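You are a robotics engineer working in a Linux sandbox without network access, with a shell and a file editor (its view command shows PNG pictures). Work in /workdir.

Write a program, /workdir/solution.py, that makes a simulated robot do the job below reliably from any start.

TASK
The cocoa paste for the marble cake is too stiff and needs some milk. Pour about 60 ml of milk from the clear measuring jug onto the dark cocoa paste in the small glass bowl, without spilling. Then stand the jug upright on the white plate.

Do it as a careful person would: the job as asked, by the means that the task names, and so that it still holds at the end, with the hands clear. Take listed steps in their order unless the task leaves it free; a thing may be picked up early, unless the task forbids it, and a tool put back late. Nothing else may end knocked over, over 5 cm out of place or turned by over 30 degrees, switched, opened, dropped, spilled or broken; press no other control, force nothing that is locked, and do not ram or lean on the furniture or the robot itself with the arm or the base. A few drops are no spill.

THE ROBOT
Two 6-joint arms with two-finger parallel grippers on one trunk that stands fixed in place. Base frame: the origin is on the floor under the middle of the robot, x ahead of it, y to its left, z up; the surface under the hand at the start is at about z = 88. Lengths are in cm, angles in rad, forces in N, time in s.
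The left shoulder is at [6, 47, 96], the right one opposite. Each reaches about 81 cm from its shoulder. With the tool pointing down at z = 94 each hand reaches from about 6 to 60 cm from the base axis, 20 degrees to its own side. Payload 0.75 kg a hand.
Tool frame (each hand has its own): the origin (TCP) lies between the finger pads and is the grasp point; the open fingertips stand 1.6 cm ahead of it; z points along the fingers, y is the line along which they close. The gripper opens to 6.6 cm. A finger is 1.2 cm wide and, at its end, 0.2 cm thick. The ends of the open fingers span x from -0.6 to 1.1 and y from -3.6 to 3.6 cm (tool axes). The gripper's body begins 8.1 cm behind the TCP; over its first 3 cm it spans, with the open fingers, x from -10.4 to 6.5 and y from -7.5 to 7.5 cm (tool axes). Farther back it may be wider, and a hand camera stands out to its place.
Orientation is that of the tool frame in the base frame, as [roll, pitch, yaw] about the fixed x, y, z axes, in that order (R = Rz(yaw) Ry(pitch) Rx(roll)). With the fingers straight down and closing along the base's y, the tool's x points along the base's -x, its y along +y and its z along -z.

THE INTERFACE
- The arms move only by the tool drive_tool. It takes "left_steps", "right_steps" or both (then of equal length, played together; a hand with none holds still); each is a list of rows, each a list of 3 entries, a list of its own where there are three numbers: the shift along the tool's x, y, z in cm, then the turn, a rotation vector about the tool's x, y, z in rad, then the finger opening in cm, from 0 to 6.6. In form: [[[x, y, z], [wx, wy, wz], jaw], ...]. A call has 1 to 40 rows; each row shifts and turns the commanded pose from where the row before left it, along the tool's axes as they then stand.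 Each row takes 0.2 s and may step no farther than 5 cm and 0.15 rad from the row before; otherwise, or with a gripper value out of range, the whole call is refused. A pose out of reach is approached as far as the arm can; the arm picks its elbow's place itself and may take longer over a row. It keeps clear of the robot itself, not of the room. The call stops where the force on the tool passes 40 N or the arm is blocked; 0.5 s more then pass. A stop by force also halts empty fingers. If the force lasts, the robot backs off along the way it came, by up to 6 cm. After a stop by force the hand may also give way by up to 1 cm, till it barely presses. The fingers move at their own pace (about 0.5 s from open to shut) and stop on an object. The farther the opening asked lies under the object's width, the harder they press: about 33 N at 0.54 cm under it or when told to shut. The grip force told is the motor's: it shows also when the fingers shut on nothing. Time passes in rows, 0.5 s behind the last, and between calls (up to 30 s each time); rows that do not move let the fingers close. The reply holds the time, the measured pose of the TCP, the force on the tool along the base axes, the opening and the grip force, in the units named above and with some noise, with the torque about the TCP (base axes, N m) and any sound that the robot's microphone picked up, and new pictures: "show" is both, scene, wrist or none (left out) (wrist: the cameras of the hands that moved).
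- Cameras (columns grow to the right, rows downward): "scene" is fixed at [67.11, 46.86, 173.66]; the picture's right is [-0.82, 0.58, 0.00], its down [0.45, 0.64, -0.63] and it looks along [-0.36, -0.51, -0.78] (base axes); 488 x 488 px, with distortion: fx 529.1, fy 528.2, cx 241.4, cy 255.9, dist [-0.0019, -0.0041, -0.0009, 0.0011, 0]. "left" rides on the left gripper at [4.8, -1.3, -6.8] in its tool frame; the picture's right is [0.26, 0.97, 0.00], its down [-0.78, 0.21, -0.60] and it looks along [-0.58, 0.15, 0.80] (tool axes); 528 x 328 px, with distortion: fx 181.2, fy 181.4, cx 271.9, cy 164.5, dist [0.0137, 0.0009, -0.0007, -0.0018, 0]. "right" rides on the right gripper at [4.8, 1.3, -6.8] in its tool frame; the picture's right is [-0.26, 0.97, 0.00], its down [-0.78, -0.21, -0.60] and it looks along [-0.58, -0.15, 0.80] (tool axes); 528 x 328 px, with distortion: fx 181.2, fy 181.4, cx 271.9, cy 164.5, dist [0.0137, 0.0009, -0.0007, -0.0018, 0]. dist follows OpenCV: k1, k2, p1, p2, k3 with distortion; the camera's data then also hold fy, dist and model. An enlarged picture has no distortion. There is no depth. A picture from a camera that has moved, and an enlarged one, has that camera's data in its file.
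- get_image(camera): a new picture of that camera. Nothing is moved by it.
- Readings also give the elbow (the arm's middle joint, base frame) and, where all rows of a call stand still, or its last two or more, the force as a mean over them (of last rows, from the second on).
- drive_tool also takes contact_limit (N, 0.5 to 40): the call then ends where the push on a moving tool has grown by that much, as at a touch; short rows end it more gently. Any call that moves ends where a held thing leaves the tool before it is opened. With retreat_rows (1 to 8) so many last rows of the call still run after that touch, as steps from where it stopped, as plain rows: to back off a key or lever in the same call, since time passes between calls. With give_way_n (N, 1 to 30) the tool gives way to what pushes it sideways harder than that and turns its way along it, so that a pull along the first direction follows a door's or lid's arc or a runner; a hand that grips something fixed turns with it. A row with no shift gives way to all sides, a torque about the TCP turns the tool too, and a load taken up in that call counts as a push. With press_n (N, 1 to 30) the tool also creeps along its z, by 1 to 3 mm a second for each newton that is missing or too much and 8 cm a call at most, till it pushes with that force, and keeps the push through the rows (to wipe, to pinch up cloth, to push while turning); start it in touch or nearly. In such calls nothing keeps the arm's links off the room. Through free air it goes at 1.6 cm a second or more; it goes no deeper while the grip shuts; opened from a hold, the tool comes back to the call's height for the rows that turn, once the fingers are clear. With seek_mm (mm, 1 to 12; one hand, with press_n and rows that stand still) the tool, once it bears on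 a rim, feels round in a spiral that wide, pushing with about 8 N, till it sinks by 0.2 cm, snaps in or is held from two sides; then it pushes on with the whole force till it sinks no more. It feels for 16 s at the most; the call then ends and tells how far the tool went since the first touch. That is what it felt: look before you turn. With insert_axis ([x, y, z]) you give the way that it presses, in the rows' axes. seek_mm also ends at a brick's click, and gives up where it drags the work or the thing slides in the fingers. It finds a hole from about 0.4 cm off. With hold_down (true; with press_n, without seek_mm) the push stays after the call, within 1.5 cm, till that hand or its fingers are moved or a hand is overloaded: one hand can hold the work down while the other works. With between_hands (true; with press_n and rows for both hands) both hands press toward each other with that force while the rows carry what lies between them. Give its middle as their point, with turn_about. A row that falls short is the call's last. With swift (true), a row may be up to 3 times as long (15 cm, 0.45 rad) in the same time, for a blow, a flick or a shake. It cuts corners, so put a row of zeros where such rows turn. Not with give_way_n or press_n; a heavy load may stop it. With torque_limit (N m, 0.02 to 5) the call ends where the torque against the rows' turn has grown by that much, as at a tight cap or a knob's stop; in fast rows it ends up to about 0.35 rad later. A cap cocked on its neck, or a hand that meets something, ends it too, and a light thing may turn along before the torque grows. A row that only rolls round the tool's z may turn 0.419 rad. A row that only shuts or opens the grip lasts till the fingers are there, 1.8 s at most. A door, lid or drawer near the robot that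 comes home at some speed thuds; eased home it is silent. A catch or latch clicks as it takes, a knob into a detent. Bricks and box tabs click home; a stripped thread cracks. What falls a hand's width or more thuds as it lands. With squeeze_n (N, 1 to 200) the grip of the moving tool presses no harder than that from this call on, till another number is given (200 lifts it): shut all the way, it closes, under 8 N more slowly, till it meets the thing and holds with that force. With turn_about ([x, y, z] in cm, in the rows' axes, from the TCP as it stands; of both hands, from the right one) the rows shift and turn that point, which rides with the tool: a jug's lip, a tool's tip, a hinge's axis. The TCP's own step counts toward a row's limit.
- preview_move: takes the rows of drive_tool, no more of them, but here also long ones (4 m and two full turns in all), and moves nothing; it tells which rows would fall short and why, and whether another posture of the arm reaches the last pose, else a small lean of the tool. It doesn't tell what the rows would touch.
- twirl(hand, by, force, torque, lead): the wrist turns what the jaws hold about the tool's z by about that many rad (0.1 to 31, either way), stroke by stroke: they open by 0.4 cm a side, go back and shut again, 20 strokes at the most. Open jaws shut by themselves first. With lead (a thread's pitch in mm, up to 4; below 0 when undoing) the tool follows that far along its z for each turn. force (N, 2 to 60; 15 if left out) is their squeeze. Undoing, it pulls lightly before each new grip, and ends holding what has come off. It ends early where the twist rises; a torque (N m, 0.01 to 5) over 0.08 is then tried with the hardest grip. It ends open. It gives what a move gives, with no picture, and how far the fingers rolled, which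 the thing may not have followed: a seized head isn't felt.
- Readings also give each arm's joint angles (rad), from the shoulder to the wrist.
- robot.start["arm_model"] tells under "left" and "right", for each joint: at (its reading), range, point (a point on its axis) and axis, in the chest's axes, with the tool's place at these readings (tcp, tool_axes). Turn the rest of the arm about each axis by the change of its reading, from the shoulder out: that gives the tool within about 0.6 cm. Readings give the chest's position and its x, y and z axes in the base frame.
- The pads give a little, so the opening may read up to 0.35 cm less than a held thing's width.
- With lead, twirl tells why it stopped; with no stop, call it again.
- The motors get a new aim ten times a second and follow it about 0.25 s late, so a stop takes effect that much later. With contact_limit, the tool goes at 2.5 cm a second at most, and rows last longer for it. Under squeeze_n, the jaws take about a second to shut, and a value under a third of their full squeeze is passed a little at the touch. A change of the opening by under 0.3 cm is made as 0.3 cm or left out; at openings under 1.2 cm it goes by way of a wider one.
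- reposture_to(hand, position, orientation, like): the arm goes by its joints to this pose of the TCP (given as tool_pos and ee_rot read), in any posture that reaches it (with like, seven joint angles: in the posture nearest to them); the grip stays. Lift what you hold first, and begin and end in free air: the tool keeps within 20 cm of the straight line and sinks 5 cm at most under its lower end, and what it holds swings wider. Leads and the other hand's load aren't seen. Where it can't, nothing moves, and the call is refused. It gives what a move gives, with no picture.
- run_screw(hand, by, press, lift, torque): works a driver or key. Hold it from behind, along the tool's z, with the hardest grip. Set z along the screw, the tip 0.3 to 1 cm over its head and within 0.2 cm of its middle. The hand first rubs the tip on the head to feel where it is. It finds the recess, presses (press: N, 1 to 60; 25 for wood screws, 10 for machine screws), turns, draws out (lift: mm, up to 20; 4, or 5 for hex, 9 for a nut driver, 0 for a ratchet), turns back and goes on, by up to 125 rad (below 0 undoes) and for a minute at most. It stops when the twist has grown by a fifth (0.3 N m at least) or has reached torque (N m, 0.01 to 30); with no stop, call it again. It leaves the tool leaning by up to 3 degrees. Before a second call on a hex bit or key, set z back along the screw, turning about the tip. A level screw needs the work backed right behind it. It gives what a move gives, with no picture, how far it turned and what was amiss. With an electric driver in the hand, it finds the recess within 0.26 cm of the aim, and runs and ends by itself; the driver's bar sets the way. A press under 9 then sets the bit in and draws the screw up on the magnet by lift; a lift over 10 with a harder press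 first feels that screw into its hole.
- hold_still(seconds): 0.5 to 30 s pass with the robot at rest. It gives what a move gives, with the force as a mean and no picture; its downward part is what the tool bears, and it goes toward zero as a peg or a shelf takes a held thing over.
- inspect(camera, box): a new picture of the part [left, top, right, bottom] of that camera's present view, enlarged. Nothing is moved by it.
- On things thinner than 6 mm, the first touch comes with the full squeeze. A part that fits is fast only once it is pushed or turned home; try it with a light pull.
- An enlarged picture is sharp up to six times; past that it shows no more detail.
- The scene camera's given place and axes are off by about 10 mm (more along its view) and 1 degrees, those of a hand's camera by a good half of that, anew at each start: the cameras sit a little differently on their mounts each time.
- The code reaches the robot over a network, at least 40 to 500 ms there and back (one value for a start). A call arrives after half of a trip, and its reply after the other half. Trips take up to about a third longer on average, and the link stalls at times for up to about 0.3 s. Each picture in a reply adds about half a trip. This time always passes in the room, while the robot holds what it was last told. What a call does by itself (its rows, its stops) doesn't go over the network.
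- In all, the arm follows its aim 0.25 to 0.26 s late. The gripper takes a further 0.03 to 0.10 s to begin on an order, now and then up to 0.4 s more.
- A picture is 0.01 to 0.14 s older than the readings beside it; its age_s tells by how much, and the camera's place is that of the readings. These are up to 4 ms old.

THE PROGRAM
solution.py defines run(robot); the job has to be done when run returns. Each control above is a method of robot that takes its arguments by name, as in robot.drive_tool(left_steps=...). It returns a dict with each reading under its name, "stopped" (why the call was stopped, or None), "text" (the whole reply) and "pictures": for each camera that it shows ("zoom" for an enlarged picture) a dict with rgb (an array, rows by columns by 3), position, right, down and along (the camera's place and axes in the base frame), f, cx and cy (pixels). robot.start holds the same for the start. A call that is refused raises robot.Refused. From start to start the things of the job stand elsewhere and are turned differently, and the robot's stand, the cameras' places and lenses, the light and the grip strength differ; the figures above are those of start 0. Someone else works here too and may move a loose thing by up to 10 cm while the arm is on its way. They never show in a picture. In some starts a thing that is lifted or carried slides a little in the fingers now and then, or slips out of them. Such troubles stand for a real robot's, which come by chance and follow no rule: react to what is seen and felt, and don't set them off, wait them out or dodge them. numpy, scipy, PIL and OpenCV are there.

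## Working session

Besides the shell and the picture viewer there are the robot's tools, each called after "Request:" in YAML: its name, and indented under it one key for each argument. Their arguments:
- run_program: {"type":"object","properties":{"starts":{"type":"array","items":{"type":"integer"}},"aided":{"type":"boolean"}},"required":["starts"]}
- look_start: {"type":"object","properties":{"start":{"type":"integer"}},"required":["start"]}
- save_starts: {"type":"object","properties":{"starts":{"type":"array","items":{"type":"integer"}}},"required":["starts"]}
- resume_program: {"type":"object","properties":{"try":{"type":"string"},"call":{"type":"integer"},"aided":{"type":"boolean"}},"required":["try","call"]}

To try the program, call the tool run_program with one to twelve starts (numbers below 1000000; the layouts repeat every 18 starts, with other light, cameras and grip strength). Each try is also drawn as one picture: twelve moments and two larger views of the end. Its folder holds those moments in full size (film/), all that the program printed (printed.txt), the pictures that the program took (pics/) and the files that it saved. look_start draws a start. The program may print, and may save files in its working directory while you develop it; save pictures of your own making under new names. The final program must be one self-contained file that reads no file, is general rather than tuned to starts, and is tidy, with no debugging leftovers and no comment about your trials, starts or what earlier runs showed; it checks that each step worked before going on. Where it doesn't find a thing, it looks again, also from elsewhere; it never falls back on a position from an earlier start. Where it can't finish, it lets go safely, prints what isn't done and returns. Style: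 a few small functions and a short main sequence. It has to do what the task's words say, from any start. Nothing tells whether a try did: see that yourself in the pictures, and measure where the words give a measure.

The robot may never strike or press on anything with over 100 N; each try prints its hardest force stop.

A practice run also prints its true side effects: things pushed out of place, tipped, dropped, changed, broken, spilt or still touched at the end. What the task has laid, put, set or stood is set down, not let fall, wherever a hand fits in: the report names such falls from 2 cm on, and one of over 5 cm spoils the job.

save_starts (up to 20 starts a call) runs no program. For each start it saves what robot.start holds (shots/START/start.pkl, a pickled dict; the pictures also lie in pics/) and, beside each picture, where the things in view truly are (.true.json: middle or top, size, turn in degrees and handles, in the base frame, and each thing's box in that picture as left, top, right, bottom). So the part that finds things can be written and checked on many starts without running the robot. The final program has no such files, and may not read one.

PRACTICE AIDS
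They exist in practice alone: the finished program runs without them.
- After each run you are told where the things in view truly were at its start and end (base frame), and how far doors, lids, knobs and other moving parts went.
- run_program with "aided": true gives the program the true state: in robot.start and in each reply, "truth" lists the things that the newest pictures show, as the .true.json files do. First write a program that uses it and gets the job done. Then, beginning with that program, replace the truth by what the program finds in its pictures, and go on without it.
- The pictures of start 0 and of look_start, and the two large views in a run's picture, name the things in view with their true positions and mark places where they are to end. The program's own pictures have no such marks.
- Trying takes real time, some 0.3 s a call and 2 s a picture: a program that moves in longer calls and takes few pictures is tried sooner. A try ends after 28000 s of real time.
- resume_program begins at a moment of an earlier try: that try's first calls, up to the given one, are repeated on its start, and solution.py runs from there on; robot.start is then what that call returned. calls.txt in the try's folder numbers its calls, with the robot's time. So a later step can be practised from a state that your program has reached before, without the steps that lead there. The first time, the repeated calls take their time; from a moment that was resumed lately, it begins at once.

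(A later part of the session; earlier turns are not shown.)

```bash
cd /workdir && sed -n 420,790p solution.py
```

```text
    def __init__(self, picture):
        self.rgb, self.f, self.centre = picture["rgb"], picture["f"], picture["cx"] + 1j * picture["cy"]
        self.eye = np.array(picture["position"], float)
        self.axes = np.column_stack([picture["right"], picture["down"], picture["along"]])
        self.white, self.fields = self.rgb.min(axis=2), {}
        faint, bold = slope(np.log(self.rgb.mean(axis=2) + 20)), slope((self.white / 255) ** 2)
        self.edges = np.array([faint ** 2 / (abs(faint) ** 2 + 0.03 ** 2), bold / (abs(bold) + 0.04)])
        self.clear = np.pad(np.ones(np.subtract(self.white.shape, 2)), 1)

    def hide(self, corners):
        """Leave out what lies within this outline in the picture."""
        polygon = np.int32(np.column_stack([corners.real, corners.imag]))
        cv2.polylines(cv2.fillPoly(self.clear, [polygon], 0), [polygon], True, 0, int(self.f / 30))

    def pixels(self, points):
        local = (points - self.eye) @ self.axes
        return self.centre + self.f * (local[..., 0] + 1j * local[..., 1]) / np.maximum(local[..., 2], 1)

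    def cells(self, pixels):
        rows, columns = self.white.shape
        return (pixels.imag + 0.5).clip(0, rows - 1).astype(int), (pixels.real + 0.5).clip(0, columns - 1).astype(int)

    def pieces(self, outline):
        """The outline's short pieces in the picture: their middles, normals, weights and kinds."""
        ends = [self.pixels(curve) for curve, _ in outline]
        steps = np.hstack([np.diff(end) for end in ends]) + 1e-9
        kinds = np.hstack([np.full(curve.shape[-2] - 1, kind) for curve, kind in outline])
        middles = np.hstack([end[..., :-1] for end in ends]) + steps / 2
        return middles, -1j * steps / abs(steps), np.minimum(abs(steps), 8) * (1 + kinds), kinds

    def matcher(self, blur):
        """A function that tells how near to edges pieces with these middles, normals and kinds lie, up to 1."""
        if blur not in self.fields:
            fields = np.array([blurred(field * self.clear, blur) for field in self.edges]) * blur
            self.fields[blur] = fields / np.hypot(abs(fields), 1.2)
        return lambda middles, normals, kinds: (self.fields[blur][(kinds, *self.cells(middles))] / normals ** (2 - kinds)).real

    def profiles(self, middles, normals, kinds, offsets):
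        """How well the pieces lie on edges when moved across by these offsets, up to 1."""
        at = middles[:, None] + normals[:, None] * offsets
        both = [sum(cv2.remap(part, np.float32(at.real + side * normals.imag[:, None]),
                              np.float32(at.imag - side * normals.real[:, None]), cv2.INTER_LINEAR) * factor
                    for part, factor in ((field.real, 1), (field.imag, 1j)) for side in (-1, 1)) for field in self.edges]
        match = np.where(kinds[:, None] == GLASS, *both) / (2 * normals ** (2 - kinds))[:, None]
        return match.real.clip(0) * self.clear[self.cells(at)]

    def support(self, outline):
        """For each kind, the share of the outline that lies on an edge. What is hidden counts less."""
        middles, normals, weights, kinds = self.pieces(outline)
        found = self.profiles(middles, normals, kinds, np.arange(-1.5, 2)).max(axis=1) * weights
        weights = weights * (0.3 + 0.7 * self.clear[self.cells(middles)])
        return [found[kinds == k].sum() / max(weights[kinds == k].sum(), 1) for k in (GLASS, WHITE)]


def linearised(view, model, x):
    """The pieces of the outline model(x), and how their middles move with each number of x."""
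    middles, *rest = view.pieces(model(x))
    return middles, *rest, np.array([view.pieces(model(x + 0.02 * e))[0] - middles for e in np.eye(len(x))]) / 0.02


def rough_fit(view, model, x, blurs):
    """Draw random tries and keep the best, on ever less blurred edges."""
    scatter = np.eye(len(x))
    for blur in blurs:
        middles, normals, weights, kinds, moves = linearised(view, model, x)
        match, centre = view.matcher(blur), x
        weights = weights * (1 + kinds * blur / WHITE_BLUR)
        for _ in range(4):
            tries = RANDOM.multivariate_normal(x, scatter, 500)
            scores = match(middles + (tries - centre) @ moves, normals, kinds) @ weights
            best = tries[np.argsort(PRIOR_WEIGHT * (tries ** 2).sum(axis=1) - scores)[:40]]
            x, scatter = best.mean(axis=0), 0.8 * np.cov(best.T) + 0.3 * scatter
    return x


def fine_fit(view, model, x):
    """Pull each piece of the outline toward the edge beside it, by least squares."""
    offsets = np.arange(-6, 6.1, 0.5)
    for width in (2.0, 1.4, 1.0):
        middles, normals, weights, kinds, moves = linearised(view, model, x)
        across, centre = (moves / normals).real.T, x
        profiles = view.profiles(middles, normals, kinds, offsets) ** 2 + 1e-6
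        for _ in range(12):
            near = profiles * np.exp(-0.5 * ((offsets - (across @ (x - centre))[:, None]) / width) ** 2) + 1e-12
            trust = EDGE_TRUST * weights * near.sum(axis=1) / width ** 3
            aims = near @ offsets / near.sum(axis=1) + across @ centre
            x = np.linalg.solve(across.T * trust @ across + np.eye(len(x)), across.T @ (trust * aims))
    return x


def fit(view, model, size):
    """The numbers, each expected within about 1 of zero, for which the outline model(numbers) fits the view best."""
    def score(x):
        middles, normals, weights, kinds = view.pieces(model(x))
        return view.profiles(middles, normals, kinds, np.arange(-1, 1.1, 0.5)).max(axis=1) ** 2 @ weights - PRIOR_WEIGHT * x @ x

    return max((fine_fit(view, model, rough_fit(view, model, np.zeros(size), blurs)) for blurs in SCHEDULES), key=score)


# ---------------------------------------------------------------- the things' outlines

MILK_FLOOR, MILK_RADIUS, FLARE, WALL = 0.18, 4.8, 0.065, 0.25
HANDLE = np.array([[5.9, 13.26], [7.69, 13.37], [8.18, 13.3], [8.64, 13.11], [9.03, 12.81], [9.33, 12.42],
                   [9.52, 11.96], [9.58, 11.47], [9.26, 3.55]])
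HANDLE_FLAT, HANDLE_ROUND = 0.6, 0.45
BEAD_RADIUS, BEAD_HEIGHT, BEAD_ROUND = 8.05, 8.6, 0.4
FINGER = np.array([[1.5, 1.41, -1.4], [0.88, 0.01, 1.7], [0.0, -0.05, 1.7], [-1.57, 0.38, -2.9]])


def unit(vectors):
    return vectors / norm(vectors, axis=-1, keepdims=True)


def ring(radius, height, count=60):
    angles = np.linspace(0, 2 * np.pi, count + 1)
    return np.column_stack([radius * np.cos(angles), radius * np.sin(angles), np.full(count + 1, height)])


def evenly(curve, count):
    lengths = np.r_[0, np.cumsum(norm(np.diff(curve, axis=0), axis=1))]
    return np.column_stack([np.interp(np.linspace(0, lengths[-1], count), lengths, part) for part in curve.T])


def milk_surface(up, ml):
    """The edge of the milk's surface in the jug's frame, where up is the upward direction."""
    heights = np.linspace(0, JUG_HEIGHT, 800)
    radii, lean = MILK_RADIUS + FLARE * heights, max(norm(up[:2]), 0.003)

    def surplus(level):
        wet = ((level - up[2] * heights) / lean / radii).clip(-1, 1)
        return np.mean(radii ** 2 * (np.arccos(-wet) + wet * np.sqrt(1 - wet ** 2))) * JUG_HEIGHT - max(ml, 3)

    level = brentq(surplus, -7, 16, xtol=1e-5)
    angles = bearing(-up) + np.arccos(np.clip(-level / lean / MILK_RADIUS, -1, 1)) * np.linspace(-1, 1, 90)
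    outward = np.column_stack([np.cos(angles), np.sin(angles), 0 * angles])
    foot, wall = MILK_RADIUS * outward, FLARE * outward + [0, 0, 1]
    edge = foot + wall * np.minimum((level - foot @ up) / np.maximum(wall @ up, 0.01), JUG_HEIGHT)[:, None]
    return evenly(np.vstack([edge, edge[:1]]), 71) + [0, 0, MILK_FLOOR]


def handle_outline(eye):
    """Down one side of the flat, rounded handle as the eye sees it, round its end and up the other side."""
    spine = np.insert(evenly(HANDLE, 26), 1, 0, axis=1)
    sides = unit(np.cross(np.gradient(spine, axis=0), spine - eye))
    turn = np.linspace(0, np.pi, 9)[1:-1, None]
    end = np.cos(turn) * sides[-1] + np.sin(turn) * unit(np.cross(spine[-1] - eye, sides[-1]))
    normals = np.vstack([sides, end, -sides[::-1]])
    flat = np.tanh(4 * normals) * [0, HANDLE_FLAT, 0]
    return np.vstack([spine, np.tile(spine[-1], (7, 1)), spine[::-1]]) + HANDLE_ROUND * normals + flat


def jug_glass(eye):
    """The handle, the rim, the foot's near half and the wall's sides as the eye sees them, all in the jug's frame."""
    from_spout = np.abs(np.linspace(-np.pi, np.pi, 81))
    rim = ring(JUG_RADIUS + 1.24 * np.exp(-(from_spout / 0.303) ** 1.76), JUG_HEIGHT, 80)
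    graze = np.arccos(np.clip((MILK_RADIUS + FLARE * eye[2]) / norm(eye[:2]), -1, 1))
    wall = np.linspace([MILK_RADIUS, 0, 0], [MILK_RADIUS + FLARE * 13, 0, 13], 16)
    sides = [(wall + [out, 0, 0]) @ about_z(bearing(eye) + side * graze).T for side in (1, -1) for out in (0, WALL)]
    foot = ring(MILK_RADIUS + WALL, 0.2, 40)[10:31] @ about_z(bearing(-eye)).T
    return [handle_outline(eye), rim, foot, *sides]


def jug_outline(view, jug, ml, up):
    glass = [(apply(jug, curve), GLASS) for curve in jug_glass(apply(inv(jug), view.eye))]
    return glass + [(apply(jug, milk_surface(up @ jug[:3, :3], ml)), WHITE)]


def bowl_outline(view, place):
    """Both sides of the thick bead round the bowl's rim."""
    bead = ring(BEAD_RADIUS, BEAD_HEIGHT, 70) + place
    sides = BEAD_ROUND * unit(np.cross(np.gradient(bead, axis=0), bead - view.eye))
    return [(bead + sides, GLASS), (bead - sides, GLASS)]


def plate_outline(view, place):
    return [(ring(PLATE_RADIUS, PLATE_HEIGHT) + place, WHITE)]


def finger_outline(tool, gap):
    finger = evenly(FINGER + [0, gap / 2, 0], 50)
    return [(apply(tool, finger * [1, -1, 1]), WHITE), (apply(tool, finger[::-1]), WHITE)]


# ---------------------------------------------------------------- finding the things

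Thing = namedtuple("Thing", "name rings outline least_support")
JUG = Thing("jug", [(4.9, 1.6, WHITE), (4.9, 1.6, WHITE), (JUG_RADIUS, JUG_HEIGHT, GLASS)], jug_outline, 0.52)
BOWL = Thing("bowl", [(BEAD_RADIUS, BEAD_HEIGHT, GLASS)], bowl_outline, 0.5)
PLATE = Thing("plate", [(PLATE_RADIUS, PLATE_HEIGHT, WHITE)], plate_outline, 0.38)
Sighting = namedtuple("Sighting", "jug ml glass white")
Doubt = namedtuple("Doubt", "level height degrees ml")
USUAL_ML, PLAIN_SUPPORT, DARK = 115.0, 0.7, 110


def search(view, thing, near, others):
    """The places on the table where the thing's rings match best: near its last place, if any, and off the others."""
    places = np.mgrid[22:80:0.5, -46:44:0.5, TABLE:TABLE + 1].reshape(3, -1).T
    for other in others:
        places = places[norm(places - other, axis=1) > 13.5]
    if near is not None:
        places = places[norm(places - near, axis=1) < 14]
    elif thing is BOWL:
        contents = view.rgb.max(axis=2)[view.cells(view.pixels(places[:, None] + ring(2, 3, 8)))]
        places = places[contents.mean(axis=1) < DARK]
    middles, normals, _, kinds = view.pieces([(places[:, None] + ring(r, z, 30), kind) for r, z, kind in thing.rings])
    seen = view.clear[view.cells(middles)].sum(axis=1)
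    scores = view.matcher(2)(middles, normals, kinds).sum(axis=1) / seen.clip(0.7 * len(kinds))
    for _ in range(4 if near is None else 2):
        best = places[np.argmax(scores)]
        scores[norm(places - best, axis=1) < 5] = -np.inf
        yield best


def fit_round(view, thing, guess):
    """The bowl's or the plate's place, and how well its outline is seen there."""
    def place(x):
        return guess + [x[0], x[1], 0] + x[2] * unit(guess - view.eye)

    found = place(fit(view, lambda x: thing.outline(view, place(x)), 3))
    return found, max(view.support(thing.outline(view, found)))


def fit_jug(view, guess, ml, doubt, held=False, outline=jug_outline):
    """A sighting of the jug near the guess. Unless it is held, its milk is taken to lie flat in it."""
    def state(x):
        turn = pose(GRIP_POINT, turned(rad(doubt.degrees) * x[3:6])) @ pose(-GRIP_POINT)
        jug = pose(x[:3] * [doubt.level, doubt.level, doubt.height]) @ guess @ turn
        return jug, ml + doubt.ml * x[6], unit(np.r_[0.012 * x[7:], 1]) if held else jug[:3, 2]

    found = state(fit(view, lambda x: outline(view, *state(x)), 7 + 2 * held))
    return Sighting(*found[:2], *view.support(outline(view, *found)))


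def fit_standing_jug(view, place, ml):
    """First the jug's round body, then the way its handle points, then all of it."""
    def without_handle(*state):
        return jug_outline(*state)[1:]

    def handle_match(jug):
        middles, normals, weights, kinds = view.pieces(jug_outline(view, jug, body.ml, jug[:3, 2])[:2])
        return match(middles, normals, kinds) @ weights / np.sqrt(weights.sum())

    body = fit_jug(view, standing(place, 0), ml, Doubt(1.2, 1.2, 1, 25), outline=without_handle)
    match = view.matcher(2)
    guess = max((body.jug @ pose(rotation=about_z(yaw)) for yaw in rad(np.arange(0, 360, 2))), key=handle_match)
    return fit_jug(view, guess, body.ml, Doubt(0.5, 0.5, 1.5, 15))


class Eyes:
    """The cameras. offset: how far each has been found to sit from its given place, in its own axes."""

    def __init__(self, robot, arms):
        self.robot, self.arms = robot, arms
        self.first = {camera: View(picture) for camera, picture in robot.start["pictures"].items()}
        self.first_tool = {hand: arm.tool for hand, arm in arms.items()}
        self.offset = {camera: np.zeros(3) for camera in self.first}

    def box(self, camera, point):
        """The part of the camera's picture that shows a jug's length round the point; all of it if there is none."""
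        view = self.first[camera]
        size = np.array(view.white.shape[::-1])
        if point is None:
            return 0, 0, *size
        if camera in self.arms:
            point = apply(self.first_tool[camera] @ inv(self.arms[camera].tool), point)
        point = point - view.axes @ self.offset[camera]
        pixel, half = view.pixels(point), size * min(12.5 * view.f / norm(point - view.eye) / size.min(), 0.5)
        middle = np.clip([pixel.real, pixel.imag], half, size - half)
        return *(middle - half), *(middle + half)

    def picture(self, camera, point=None):
        reply = self.robot.inspect(camera=camera, box=[int(side) for side in self.box(camera, point)])
        view = View(reply["pictures"]["zoom"])
        view.eye += view.axes @ self.offset[camera]
        return view

    def look(self, camera, point=None):
        """All that the camera sees, or a close-up round the point, without the hand's own fingers."""
        view = self.picture(camera, point)
        if camera in self.arms:
            for curve, _ in finger_outline(self.arms[camera].tool, self.arms[camera].gap):
                edge = view.pixels(curve)
                view.hide(np.r_[edge[0] + 60 * (edge[0] - edge[1]), edge, edge[-1] + 60 * (edge[-1] - edge[-2])])
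        return view

    def correct_scene(self, shift):
        self.offset["scene"] += shift @ self.first["scene"].axes

    def calibrate(self, hand):
        """Find where the hand's camera sits, from the fingers that it sees against the wall."""
        def fingers(x):
            return finger_outline(pose(-0.5 * x) @ self.arms[hand].tool, self.arms[hand].gap)

        view = self.picture(hand)
        x = fit(view, fingers, 3)
        if view.support(fingers(x))[WHITE] > 0.25:
            self.offset[hand] += 0.5 * x @ view.axes

    def sight(self, thing, camera, place, ml):
        """The thing's pose about this place, and how well its outline is seen there."""
        view = self.look(camera, place + [0, 0, thing.rings[-1][1] / 2])
        if thing is JUG:
            seen = fit_standing_jug(view, place, ml)
            return seen.jug, 0.75 * seen.glass + 0.25 * seen.white
        place, support = fit_round(view, thing, place)
        return pose(place), support

    def find(self, thing, camera, near=None, others=(), ml=USUAL_ML):
        """The thing's pose on the table, or None if this camera doesn't show it. Its last place counts for a little."""
        def likely_places():
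            if near is not None:
                yield near
            yield from search(self.look(camera), thing, near, others)

        best, most = None, thing.least_support
        for place in likely_places():
            found, support = self.sight(thing, camera, place, ml)
            if near is not None and norm(found[:2, 3] - near[:2]) < 1.5:
                support += 0.1
            if support > most:
                best, most = found, support
            if most > PLAIN_SUPPORT:
                break
        return best


# ---------------------------------------------------------------- moving an arm

class Arm:
    """One arm. tool is the pose that it reads and aim the one that it was told; the soft joints keep them apart."""

    def __init__(self, robot, hand):
        self.robot, self.hand, self.jaw = robot, hand, OPEN
        self.read(robot.start)
        self.aim = self.tool

    def read(self, reply):
        axes = Rotation.from_euler("xyz", reply[self.hand + "_ee_rot"]).as_matrix()
        self.tool, self.gap = pose(reply[self.hand + "_tool_pos"], axes), reply[self.hand + "_finger_gap"]
        self.posture = dict(position=reply[self.hand + "_tool_pos"], orientation=reply[self.hand + "_ee_rot"],
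                            like=reply[self.hand + "_joint angles"])

    def reset_aim(self):
        """Make the pose that is read the aim: after a stop or a release the robot has shifted its aim by itself."""
        self.aim = self.tool
        with suppress(self.robot.Refused):
            self.read(self.robot.reposture_to(hand=self.hand, **self.posture))

    def holds(self):
        return self.jaw == 0 and EMPTY_GAP < self.gap < 1.7

    def drive(self, aims):
        """Play one row for each pose."""
        for first in range(0, len(aims), 40):
            part = aims[first:first + 40]
            steps = [inv(a) @ b for a, b in zip([self.aim] + part, part)]
            rows = [[step[:3, 3].tolist(), turn_of(step[:3, :3]).tolist(), self.jaw] for step in steps]
            reply = self.robot.drive_tool(**{self.hand + "_steps": rows})
            self.read(reply)
            self.aim = part[-1]
            self.check(reply["stopped"])

    def check(self, stopped):
        if stopped or apart(self.tool, self.aim, 38) > MOST_LEAD:
            self.reset_aim()
            raise Stopped(f"the {self.hand} arm was {stopped}") if stopped else Trouble(f"the {self.hand} arm fell short")
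        if self.jaw == 0 and not self.holds():
            raise Trouble("the handle is not between the fingers")

    def follow(self, path, pace):
        """Go along a path, starting and ending gently, by at most pace cm or a like turn in a row."""
```

```bash
cd /workdir && sed -n 790,1170p solution.py; cat devlog.py; cat ed.py
```

```text
        """Go along a path, starting and ending gently, by at most pace cm or a like turn in a row."""
        marks = np.linspace(0, 1, 41)
        tools = [path(u) for u in marks]
        if strain(self.hand, tools[0]) < strain(self.hand, *tools) == np.inf:
            raise Trouble(f"the {self.hand} arm would run into a limit")
        efforts = [max(apart(a, b, 30), 20 * abs(wrapped(joints(self.hand, b) - joints(self.hand, a))).max())
                   for a, b in zip(tools, tools[1:])]
        total = np.r_[0, np.cumsum(efforts)] / pace
        shares = np.linspace(0, 1, int(1.5 * total[-1]) + 3)[1:]
        if total[-1] > 0.01:
            self.drive([path(u) for u in np.interp(shares ** 2 * (3 - 2 * shares) * total[-1], total, marks)])

    def settle(self, goal, within, tries=7):
        """Bring the pose that is read to the goal, without leading it by more than friction explains."""
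        for _ in range(tries):
            if apart(self.tool, goal) < within:
                return
            self.follow(line(self.aim, carried_along(self.aim, self.tool, goal)), SLOW)
            if apart(self.tool, self.aim, 30) > MOST_LEAD / 2:
                return

    def set_jaw(self, opening):
        was_shut, self.jaw = self.jaw == 0, opening
        self.drive([self.aim] * 5)
        if was_shut:
            self.reset_aim()


# ---------------------------------------------------------------- the job

ML_PER_RAD = 550.0
LOOSE, SLID = Doubt(0.8, 0.8, 4, 15), Doubt(1.5, 1.5, 7, 15)


def brimming_tilt(ml):
    """The tilt at which this much milk reaches the lip."""
    return rad(81) - ml / ML_PER_RAD


def tilt_of(jug):
    return np.arccos(min(jug[2, 2], 1))


def yaw_of(jug):
    """The way that the handle points, also when the jug is tilted to pour."""
    return bearing(np.cross(jug[:3, 1], [0, 0, 1]))


def upright(jug):
    return standing(jug[:3, 3], yaw_of(jug))


class Job:
    """What is known so far, and the steps.

    held: the jug's pose in the tool of the arm that has it. way_back: poses to go back through before travelling.
    """

    def __init__(self, robot):
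        self.arms = {hand: Arm(robot, hand) for hand in SHOULDER}
        self.eyes = Eyes(robot, self.arms)
        self.layout = self.arm = self.grip = self.held = self.ml_to_keep = None
        self.way_back, self.ml, self.poured, self.clarity = [], USUAL_ML, False, 1.0

    # looking

    def find(self, thing, near=None, others=()):
        """The thing's pose, from the scene camera or else from a free hand's camera."""
        found = self.eyes.find(thing, "scene", near, others, self.ml)
        for arm in self.arms.values():
            if found is None and arm is not self.arm:
                arm.follow(swing(arm.hand, arm.aim, lookout(arm.hand)), FAST)
                found = self.eyes.find(thing, arm.hand, near, others, self.ml)
                arm.follow(swing(arm.hand, arm.aim, parked(arm.hand)), FAST)
        if found is None:
            raise Trouble(f"the {thing.name} is not to be seen")
        return found

    def place_of(self, thing, near=None, others=()):
        return np.r_[self.find(thing, near, others)[:2, 3], TABLE]

    def survey(self):
        """Clear the view, check the hands' cameras and find the three things."""
        for arm in self.arms.values():
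            arm.set_jaw(NARROW)
            arm.follow(swing(arm.hand, arm.aim, parked(arm.hand)), FAST)
            self.eyes.calibrate(arm.hand)
        plate = self.place_of(PLATE)
        jug = self.find(JUG, others=[plate])
        self.eyes.correct_scene(np.array([0, 0, np.clip(TABLE - jug[2, 3], -2.5, 2.5)]))
        bowl = self.place_of(BOWL, others=[plate, jug[:3, 3]])
        self.layout = Layout(self.eyes.first["scene"].eye, upright(jug), bowl, plate)

    def look_round(self):
        """Find again what stands on the table."""
        layout = self.layout
        layout.bowl, layout.plate = self.place_of(BOWL, layout.bowl), self.place_of(PLATE, layout.plate)
        layout.jug = upright(self.find(JUG, layout.jug[:3, 3], [layout.bowl]))

    def check_place(self, thing, may_be_hidden=False):
        """Look whether the bowl or the plate is still where it was. A hand's camera tells that only roughly."""
        before = getattr(self.layout, thing.name)
        found = self.eyes.find(thing, "scene", before)
        if found is None and not may_be_hidden:
            rough = self.find(thing, before)
            found = rough if norm(rough[:2, 3] - before[:2]) > 4.5 else None
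        if found is not None:
            setattr(self.layout, thing.name, np.r_[found[:2, 3], TABLE])
            if norm(found[:2, 3] - before[:2]) > 3:
                raise Moved(f"the {thing.name} has been moved")

    def check_jug(self):
        """Look whether the standing jug is still where it was, unless the hand hides it."""
        before = self.layout.jug[:3, 3]
        found = self.eyes.find(JUG, "scene", before, [self.layout.bowl], self.ml)
        if found is not None:
            self.layout.jug = upright(found)
            if norm(found[:2, 3] - before[:2]) > 2:
                raise Moved("the jug has been moved")

    def aim_at_handle(self, jug, doubt, least_support):
        """The standing jug's pose as the hand's camera sees it. The arm's readings may make it lean."""
        view = self.eyes.look(self.arm.hand, apply(jug, MIDDLE))
        for widening in (1, 1.5):
            seen = fit_jug(view, jug, self.ml, Doubt(*np.multiply(doubt, widening)))
            handle = view.support(jug_outline(view, seen.jug, seen.ml, seen.jug[:3, 2])[:1])[GLASS]
            if np.mean(sorted([handle, seen.glass, seen.white])[1:]) > least_support and apart(seen.jug, jug) < 9:
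                return seen.jug
        raise Trouble("the jug is not before the hand")

    def watch(self, doubt):
        """A sighting of the held jug, which corrects held. If it fits worse than the last, the jug may have slid."""
        view = self.eyes.look("scene", apply(self.arm.tool @ self.held, MIDDLE))
        best = None
        for held, doubt in (self.held, doubt), (self.held, SLID), (inv(in_hand(self.grip)), LOOSE):
            if best is None or best.glass < self.clarity - 0.06:
                seen = fit_jug(view, self.arm.tool @ held, self.ml, doubt, held=True)
                best = seen if best is None or seen.glass > best.glass + 0.03 else best
        if best.glass + best.white / 4 < 0.52:
            return None
        self.held, self.clarity = inv(self.arm.tool) @ best.jug, best.glass
        pitch = -np.arcsin(self.held[2, 2])
        if abs(pitch - self.grip.pitch) > rad(9):
            self.grip = self.grip._replace(pitch=pitch)
            raise Moved("the jug has slid in the fingers")
        return best

    # taking the jug and setting it down

    def go_back(self):
        while self.way_back:
            self.arm.follow(line(self.arm.aim, self.way_back.pop()), STEADY if self.grip else SLOW)

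    def travel(self, tool, hover=0.0):
        load = [apply(self.held, JUG_HULL)] if self.grip else []
        for path in passage(self.arm.hand, self.arm.aim, tool, self.layout, load, hover):
            self.arm.follow(path, STEADY if self.grip else FAST)

    def approach(self, tool_on_jug):
        """Bring the open fingers just before the handle, guided by the hand's camera. Tells the jug's pose."""
        arm, jug = self.arm, self.layout.jug
        arm.set_jaw(NARROW)
        self.travel(jug @ tool_on_jug @ STAND_OFF, HOVER)
        self.check_place(BOWL, may_be_hidden=True)
        jug = self.aim_at_handle(jug, Doubt(2, 1, 3, 15), 0.57)
        arm.follow(line(arm.aim, jug @ tool_on_jug @ STAND_OFF), STEADY)
        self.way_back = [arm.aim]
        self.check_jug()
        jug = self.aim_at_handle(jug, Doubt(0.9, 0.7, 2.5, 15), 0.52)
        for _ in range(3):
            arm.settle(jug @ tool_on_jug @ BACK_OFF, 0.3)
            jug = self.aim_at_handle(jug, Doubt(0.6, 0.5, 1.2, 15), 0.42)
            if apart(arm.tool, jug @ tool_on_jug @ BACK_OFF) < 0.7:
                break
        self.way_back.append(arm.aim)
        return jug

    def close_on_handle(self, grip):
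        """Shut the fingers. They are closest at their tips, so a wide gap tells that they have to go deeper."""
        for _ in range(3):
            self.arm.set_jaw(0.0)
            if self.arm.gap < FINGERTIP_GAP:
                return
            deeper = backed(skewed(self.arm.tool, grip), -0.7)
            self.arm.set_jaw(SNUG)
            self.arm.settle(deeper, 0.2)
        raise Trouble("the handle stays at the fingertips")

    def align_scene(self, jug):
        """Compare the gripped jug's pose by the arm and by the scene camera. Half of the error goes to the camera."""
        seen = fit_jug(self.eyes.look("scene", apply(jug, MIDDLE)), jug, self.ml, Doubt(1.8, 1, 3, 15))
        if seen.glass > 0.55:
            error = apply(jug - seen.jug, GRIP_POINT) * [0.5, 0.5, 0]
            self.eyes.correct_scene(error)
            self.layout.shift(error)

    def pick_up(self, grip):
        """Grip the handle. The hand goes in by short steps, as friction would lead a long one astray."""
        self.arm, tool_on_jug = self.arms[grip.hand], skewed(in_hand(grip), grip)
        self.layout.poor_grips.append(grip)
        tool = self.approach(tool_on_jug) @ tool_on_jug
        for distance, jaw in (3.9, NARROW), (2.9, NARROW), (2, NARROW), (1, SNUG), (0, SNUG):
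            self.arm.jaw = jaw
            self.arm.settle(backed(tool, distance), 0.25)
        self.close_on_handle(grip)
        self.align_scene(self.arm.tool @ inv(tool_on_jug))
        self.grip, self.held, self.way_back = grip, inv(in_hand(grip)), []
        self.layout.jug, self.layout.poor_grips = None, []

    def carry(self, jug, hover=0.0):
        self.go_back()
        self.check_place(BOWL, may_be_hidden=True)
        self.travel(jug @ in_hand(self.grip), hover)
        self.clarity = 0.8

    def lower(self, place):
        for height in (4, 2.5):
            with suppress(Moved):
                self.watch(LOOSE)
            jug = standing(place, yaw_of(self.arm.tool @ self.held), place[2])
            self.arm.settle(raised(jug, height) @ inv(self.held), 0.4)
        self.arm.settle(raised(jug, -0.3) @ inv(self.held), 0.4, tries=3)
        if apart(self.arm.tool @ self.held, jug) > 1.5:
            raise Stopped("the jug has not come down")

    def put_down(self, place):
        """Lower the jug upright onto this place from a little above it, and let go of it once it stands."""
        try:
            self.lower(place)
        except Stopped:
            seen = self.watch(LOOSE)
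            if seen is not None and seen.jug[2, 3] > place[2] + 1.5:
                raise
        self.withdraw()

    def withdraw(self):
        """Open the hand, draw it out of the handle and park it."""
        arm = self.arm
        if self.grip:
            self.grip, self.layout.jug = None, upright(arm.tool @ self.held)
            self.way_back = [arm.tool @ STAND_OFF, arm.tool @ BACK_OFF]
        arm.set_jaw(max(arm.jaw, SNUG))
        self.go_back()
        self.travel(parked(arm.hand))
        self.arm = None

    def rest_jug(self, jug):
        self.carry(jug, HOVER)
        self.put_down(jug[:3, 3])

    def take_jug(self):
        """Get the jug into a grip that serves for the next step, setting it down between grips."""
        for _ in range(5):
            if self.grip is None:
                self.pick_up(Routes(self.layout, self.poured, None).first_grip())
            rest = Routes(self.layout, self.poured, self.grip).resting_pose(self.grip)
            if rest is None:
                return
            self.rest_jug(rest)
            self.look_round()
        raise Trouble("no grip has been found that serves")

    def let_go(self):
        """Stand the jug on a free part of the table, if it is in a hand, and take the hand away."""
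        if self.grip and self.arm.holds():
            self.rest_jug(min(resting_poses(self.layout), key=lambda jug: standing_cost(self.grip, jug, self.layout)))
        elif self.arm:
            self.withdraw()

    # pouring

    def tilted(self):
        return tilt_of(self.arm.tool @ self.held)

    def tilt(self, angle, pace):
        """Tilt the jug toward its spout by so much more."""
        def tool(u):
            return pouring(self.layout.bowl, yaw_of(jug), tilt_of(jug) + u * angle) @ inv(self.held)

        jug, aim = self.arm.tool @ self.held, self.arm.aim
        self.arm.follow(lambda u: carried_along(aim, tool(0), tool(u)), pace)

    def measure(self, doubt):
        """Let the milk come to rest, then read how much is in the tilted jug."""
        self.arm.drive([self.arm.aim] * 6)
        seen = self.watch(doubt)
        if seen is None or seen.white < (0.35 if self.tilted() > rad(50) else 0.2):
            raise Trouble("the milk in the jug is not to be seen")
        self.ml = seen.ml

    def bring_to_brim(self, yaw):
        """Tilt the jug, its lip over the middle of the bowl, till the milk is nearly there. Tells how much it holds."""
        self.watch(LOOSE)
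        self.arm.settle(pouring(self.layout.bowl, yaw, 0) @ inv(self.held), 1.5)
        self.way_back = [self.arm.aim]
        self.tilt(rad(42), STEADY)
        self.measure(Doubt(0.8, 0.8, 4, 25))
        readings = []
        for margin in rad([9, 6, 4.5, 3.2]):
            if margin > rad(5):
                self.way_back.append(self.arm.aim)
                self.check_place(BOWL, may_be_hidden=True)
            self.arm.settle(pouring(self.layout.bowl, yaw, brimming_tilt(self.ml) - margin) @ inv(self.held), 0.25)
            self.measure(Doubt(0.3, 0.3, 1.5, 12))
            readings.append(self.ml)
        return np.median(readings[1:])

    def trickle(self):
        """Tilt by small steps till the milk in the jug is down to what it is to keep, then stop the flow and read it."""
        for _ in range(30):
            if self.ml < self.ml_to_keep + 2.5:
                self.poured = True
                break
            to_go = brimming_tilt(self.ml_to_keep) - max(self.tilted(), brimming_tilt(self.ml))
            self.tilt(np.clip(0.65 * to_go, rad(0.35), rad(2.2)), SLOW / 3)
            self.measure(Doubt(0.15, 0.15, 0.7, 15))
        self.tilt(-rad(7), SLOW)
        self.measure(Doubt(0.3, 0.3, 1.5, 8))
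        self.poured = self.ml < self.ml_to_keep + 8
        if not self.poured:
            raise Trouble("too little milk has run out")

    def pour(self):
        yaw = pour_plan(self.grip, self.layout)[1]
        try:
            self.carry(pouring(self.layout.bowl, yaw, 0))
            self.check_place(BOWL)
            full = self.bring_to_brim(yaw)
            if self.ml_to_keep is None:
                self.ml_to_keep = full - WANTED_ML
            self.trickle()
        except Trouble:
            self.layout.poor_yaws.append(yaw)
            raise
        print(f"Poured {self.ml_to_keep + WANTED_ML - self.ml:.0f} ml.")
        self.go_back()

    def stand_on_plate(self):
        self.carry(standing(self.layout.plate, plate_plan(self.grip, self.layout)[1], TABLE + PLATE_FLOOR), HOVER)
        self.check_place(PLATE)
        self.put_down(self.layout.plate + [0, 0, PLATE_FLOOR])

    def is_done(self):
        """Whether the milk is poured and the jug is seen to stand upright within the plate's rim."""
        if self.grip or not self.poured:
            return False
        jug = self.find(JUG, self.layout.jug[:3, 3])
        return norm(jug[:2, 3] - self.layout.plate[:2]) < 3.5 and tilt_of(jug) < rad(6)


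def run(robot):
    job, must_let_go = Job(robot), False
    for _ in range(ATTEMPTS):
        try:
            if must_let_go:
                job.let_go()
            if job.layout is None:
                job.survey()
            elif job.grip is None:
                job.look_round()
            if not job.poured:
                job.take_jug()
                job.pour()
            if not job.is_done():
                job.take_jug()
                job.stand_on_plate()
            if job.is_done():
                return
        except (Trouble, Moved, robot.Refused) as trouble:
            print(f"Trying again: {trouble}.")
            must_let_go = not (job.grip and isinstance(trouble, Moved))
    for _ in range(3):
        with suppress(Trouble, Moved, robot.Refused):
            job.let_go()
    print("Not done:", "standing the jug on the plate." if job.poured else "pouring the milk and standing the jug on the plate.")


# ======== development logging
import pickle, time
np.set_printoptions(precision=2, suppress=True, linewidth=200)
deg = np.degrees
LOG = {"n": 0, "fits": [], "reply": None, "job": None}
_out = open("dev.txt", "w")


def note(*a):
    print("%6.1f" % LOG["reply"]["time"], *a, file=_out, flush=True)


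def describe(J):
    return "%s yaw %.1f tilt %.1f" % (J[:3, 3], deg(bearing(J[:3, 0])), deg(tilt_of(J)))


def true_text(name="measuring jug"):
    for t in LOG["reply"].get("truth") or []:
        if t["name"] == name:
            return "TRUE %s yaw %s tilt %s z %s" % (t["centre"], t.get("yaw"), t.get("tilt"), t.get("foot_top_z"))
    return ""


def draw(view, outline, text):
    im = (255 * (view.rgb[:, :, ::-1] / 255) ** 0.7).astype(np.uint8).copy()
    im[view.clear == 0] //= np.array([1, 2, 2], np.uint8)
    for c, k in outline:
        for u in view.pixels(c):
            if abs(u) < 3000:
                cv2.circle(im, (int(u.real * 16), int(u.imag * 16)), 14, [(0, 255, 0), (255, 0, 255)][k], -1, cv2.LINE_AA, 4)
    cv2.putText(im, text, (3, 36), 0, 0.6, (0, 255, 255), 1, cv2.LINE_AA)
    cv2.imwrite("o%03d.jpg" % LOG["n"], im)


def packed(view):
    return dict(png=cv2.imencode(".png", view.rgb)[1], position=view.eye.copy(), right=view.axes[:, 0], down=view.axes[:, 1], along=view.axes[:, 2],
                f=view.f, cx=view.centre.real, cy=view.centre.imag, clear=np.packbits(view.clear > 0))


_fit_jug, _fit_round, _run = fit_jug, fit_round, run


def fit_jug(view, guess, ml, doubt, held=False, outline=jug_outline):
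    s = _fit_jug(view, guess, ml, doubt, held, outline)
    if outline is jug_outline:
        LOG["n"] += 1
        who = [f.name for f in __import__("traceback").extract_stack()[-4:-1]]
        note("  o%03d" % LOG["n"], who[-1][:6], describe(s.jug), "ml %.1f g %.2f w %.2f" % s[1:], "moved %.1f %.0fdeg" % (
            norm(apply(s.jug, GRIP_POINT) - apply(guess, GRIP_POINT)), deg(norm(turn_of(s.jug[:3, :3].T @ guess[:3, :3])))), true_text())
        draw(view, jug_outline(view, s.jug, s.ml, np.array([0, 0, 1.]) if held else s.jug[:3, 2]), "%.0f ml t%.1f g%.2f w%.2f" % (s.ml, deg(tilt_of(s.jug)), s.glass, s.white))
        job = LOG["job"]
        LOG["fits"].append(dict(n=LOG["n"], who=who, pic=packed(view), guess=guess, ml=ml, doubt=tuple(doubt), held=held, seen=tuple(s),
                                truth=LOG["reply"].get("truth"), tool=job.arm and job.arm.tool, gap=job.arm and job.arm.gap))
    return s


def fit_round(view, thing, guess):
    p, s = _fit_round(view, thing, guess)
    LOG["n"] += 1
    note("  o%03d" % LOG["n"], thing.name, p, "%.2f" % s, true_text({"bowl": "small glass bowl", "plate": "side plate"}[thing.name]))
    draw(view, thing.outline(view, p), "%s %.2f" % (thing.name, s))
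    LOG["fits"].append(dict(n=LOG["n"], who=[thing.name], pic=packed(view), guess=guess, seen=(p, s), truth=LOG["reply"].get("truth")))
    return p, s


def traced(cls, name):
    inner = getattr(cls, name)

    def outer(self, *a, **k):
        note(name, *[describe(x) if getattr(x, "shape", 0) == (4, 4) else getattr(x, "name", x) for x in a])
        return inner(self, *a, **k)
    setattr(cls, name, outer)


for _name in ("survey", "look_round", "pick_up", "carry", "put_down", "withdraw", "let_go", "pour", "trickle", "stand_on_plate"):
    traced(Job, _name)
_settle, _set_jaw, _init = Arm.settle, Arm.set_jaw, Job.__init__


def settle(self, goal, within, tries=7):
    c = LOG["calls"]
    _settle(self, goal, within, tries)
    note("    settle %d calls, off %.2f" % (LOG["calls"] - c, apart(self.tool, goal)), (self.tool - goal)[:3, 3], "lead", (self.aim - self.tool)[:3, 3],
         "%.1fdeg" % deg(norm(turn_of(self.aim[:3, :3].T @ self.tool[:3, :3]))), "F", LOG["reply"][self.hand + "_contact_force"], "gap %.2f" % self.gap)


def set_jaw(self, o):
    try:
        _set_jaw(self, o)
    finally:
        note("    jaw", self.hand, o, "gap %.2f" % self.gap, self.tool[:3, 3], true_text())


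def init(self, robot):
    LOG["job"] = self
    _init(self, robot)


_armcheck = Arm.check


def armcheck(self, stopped):
    if apart(self.tool, self.aim, 38) > 3.5:
        note("    LEAD", self.hand, "%.1f" % apart(self.tool, self.aim, 38), (self.aim - self.tool)[:3, 3], "%.1fdeg" % deg(norm(turn_of(self.aim[:3, :3].T @ self.tool[:3, :3]))), "at", self.tool[:3, 3])
    _armcheck(self, stopped)


_go_back = Job.go_back


def go_back(self):
    had = bool(self.way_back) and not self.grip
    _go_back(self)
    if had and self.eyes.robot.start.get("truth"):
        self.eyes.robot.inspect(camera="scene", box=[0, 0, 488, 488])
        note("    backed out", true_text())


Job.go_back = go_back
Arm.settle, Arm.set_jaw, Job.__init__, Arm.check = settle, set_jaw, init, armcheck


def snap(name):
    inner = getattr(Job, name)

    def outer(self, *a):
        if self.arm.jaw == 0:
            LOG["snaps"] = LOG.get("snaps", 0) + 1
            rgb = self.eyes.robot.inspect(camera=self.arm.hand, box=[140, 80, 400, 260])["pictures"]["zoom"]["rgb"][:, :, ::-1].copy()
            cv2.putText(rgb, "%s %s %.2f" % (name, self.arm.hand, self.arm.gap), (3, 36), 0, 0.6, (0, 255, 255), 1, cv2.LINE_AA)
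            cv2.imwrite("g%02d.jpg" % LOG["snaps"], rgb)
        return inner(self, *a)
    setattr(Job, name, outer)


snap("align_scene")
snap("withdraw")


def print(*a, **k):
    if "file" not in k:
        note("PRINT", *a)
    __import__("builtins").print(*a, **k)


class Spy:
    def __init__(self, robot):
        self.robot, self.start, self.Refused = robot, robot.start, robot.Refused
        LOG["reply"], LOG["calls"] = dict(robot.start), 0

    def __getattr__(self, name):
        def call(**k):
            r = getattr(self.robot, name)(**k)
            LOG["calls"] += 1
            LOG["reply"].update({k: v for k, v in r.items() if v is not None})
            for t in r.get("truth") or []:
                old = LOG.setdefault("where", {}).get(t["name"])
                c = np.array(t.get("centre") or t.get("top") or [0, 0, 0], float)
                if old is not None and norm(old - c) > 1.5 and not (t["name"] == "measuring jug" and LOG["job"].grip):
                    note("SHIFT", t["name"], old, c, "after", name)
                LOG["where"][t["name"]] = c
            if r.get("stopped"):
                note("STOPPED", r["text"][:600])
            for line_ in r["text"].splitlines():
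                if "sound" in line_ or "heard" in line_:
                    note("SOUND", line_[:200])
            return r
        return call


def run(robot):
    t0 = time.time()
    try:
        _run(Spy(robot))
    finally:
        note("end; calls", LOG["calls"], "real %.0f s" % (time.time() - t0))
        pickle.dump(LOG["fits"], open("fits.pkl", "wb"))
class edit:
    def __init__(self,path): self.path=path; self.s=open(path).read()
    def save(self): open(self.path,'w').write(self.s)
    def sub(self,old,new):
        assert self.s.count(old)==1,(old,self.s.count(old))
        self.s=self.s.replace(old,new); self.save()
    def between(self,a,b,new):
        i=self.s.index(a); j=self.s.index(b,i) if b else len(self.s)
        self.s=self.s[:i]+new+self.s[j:]; self.save()
```

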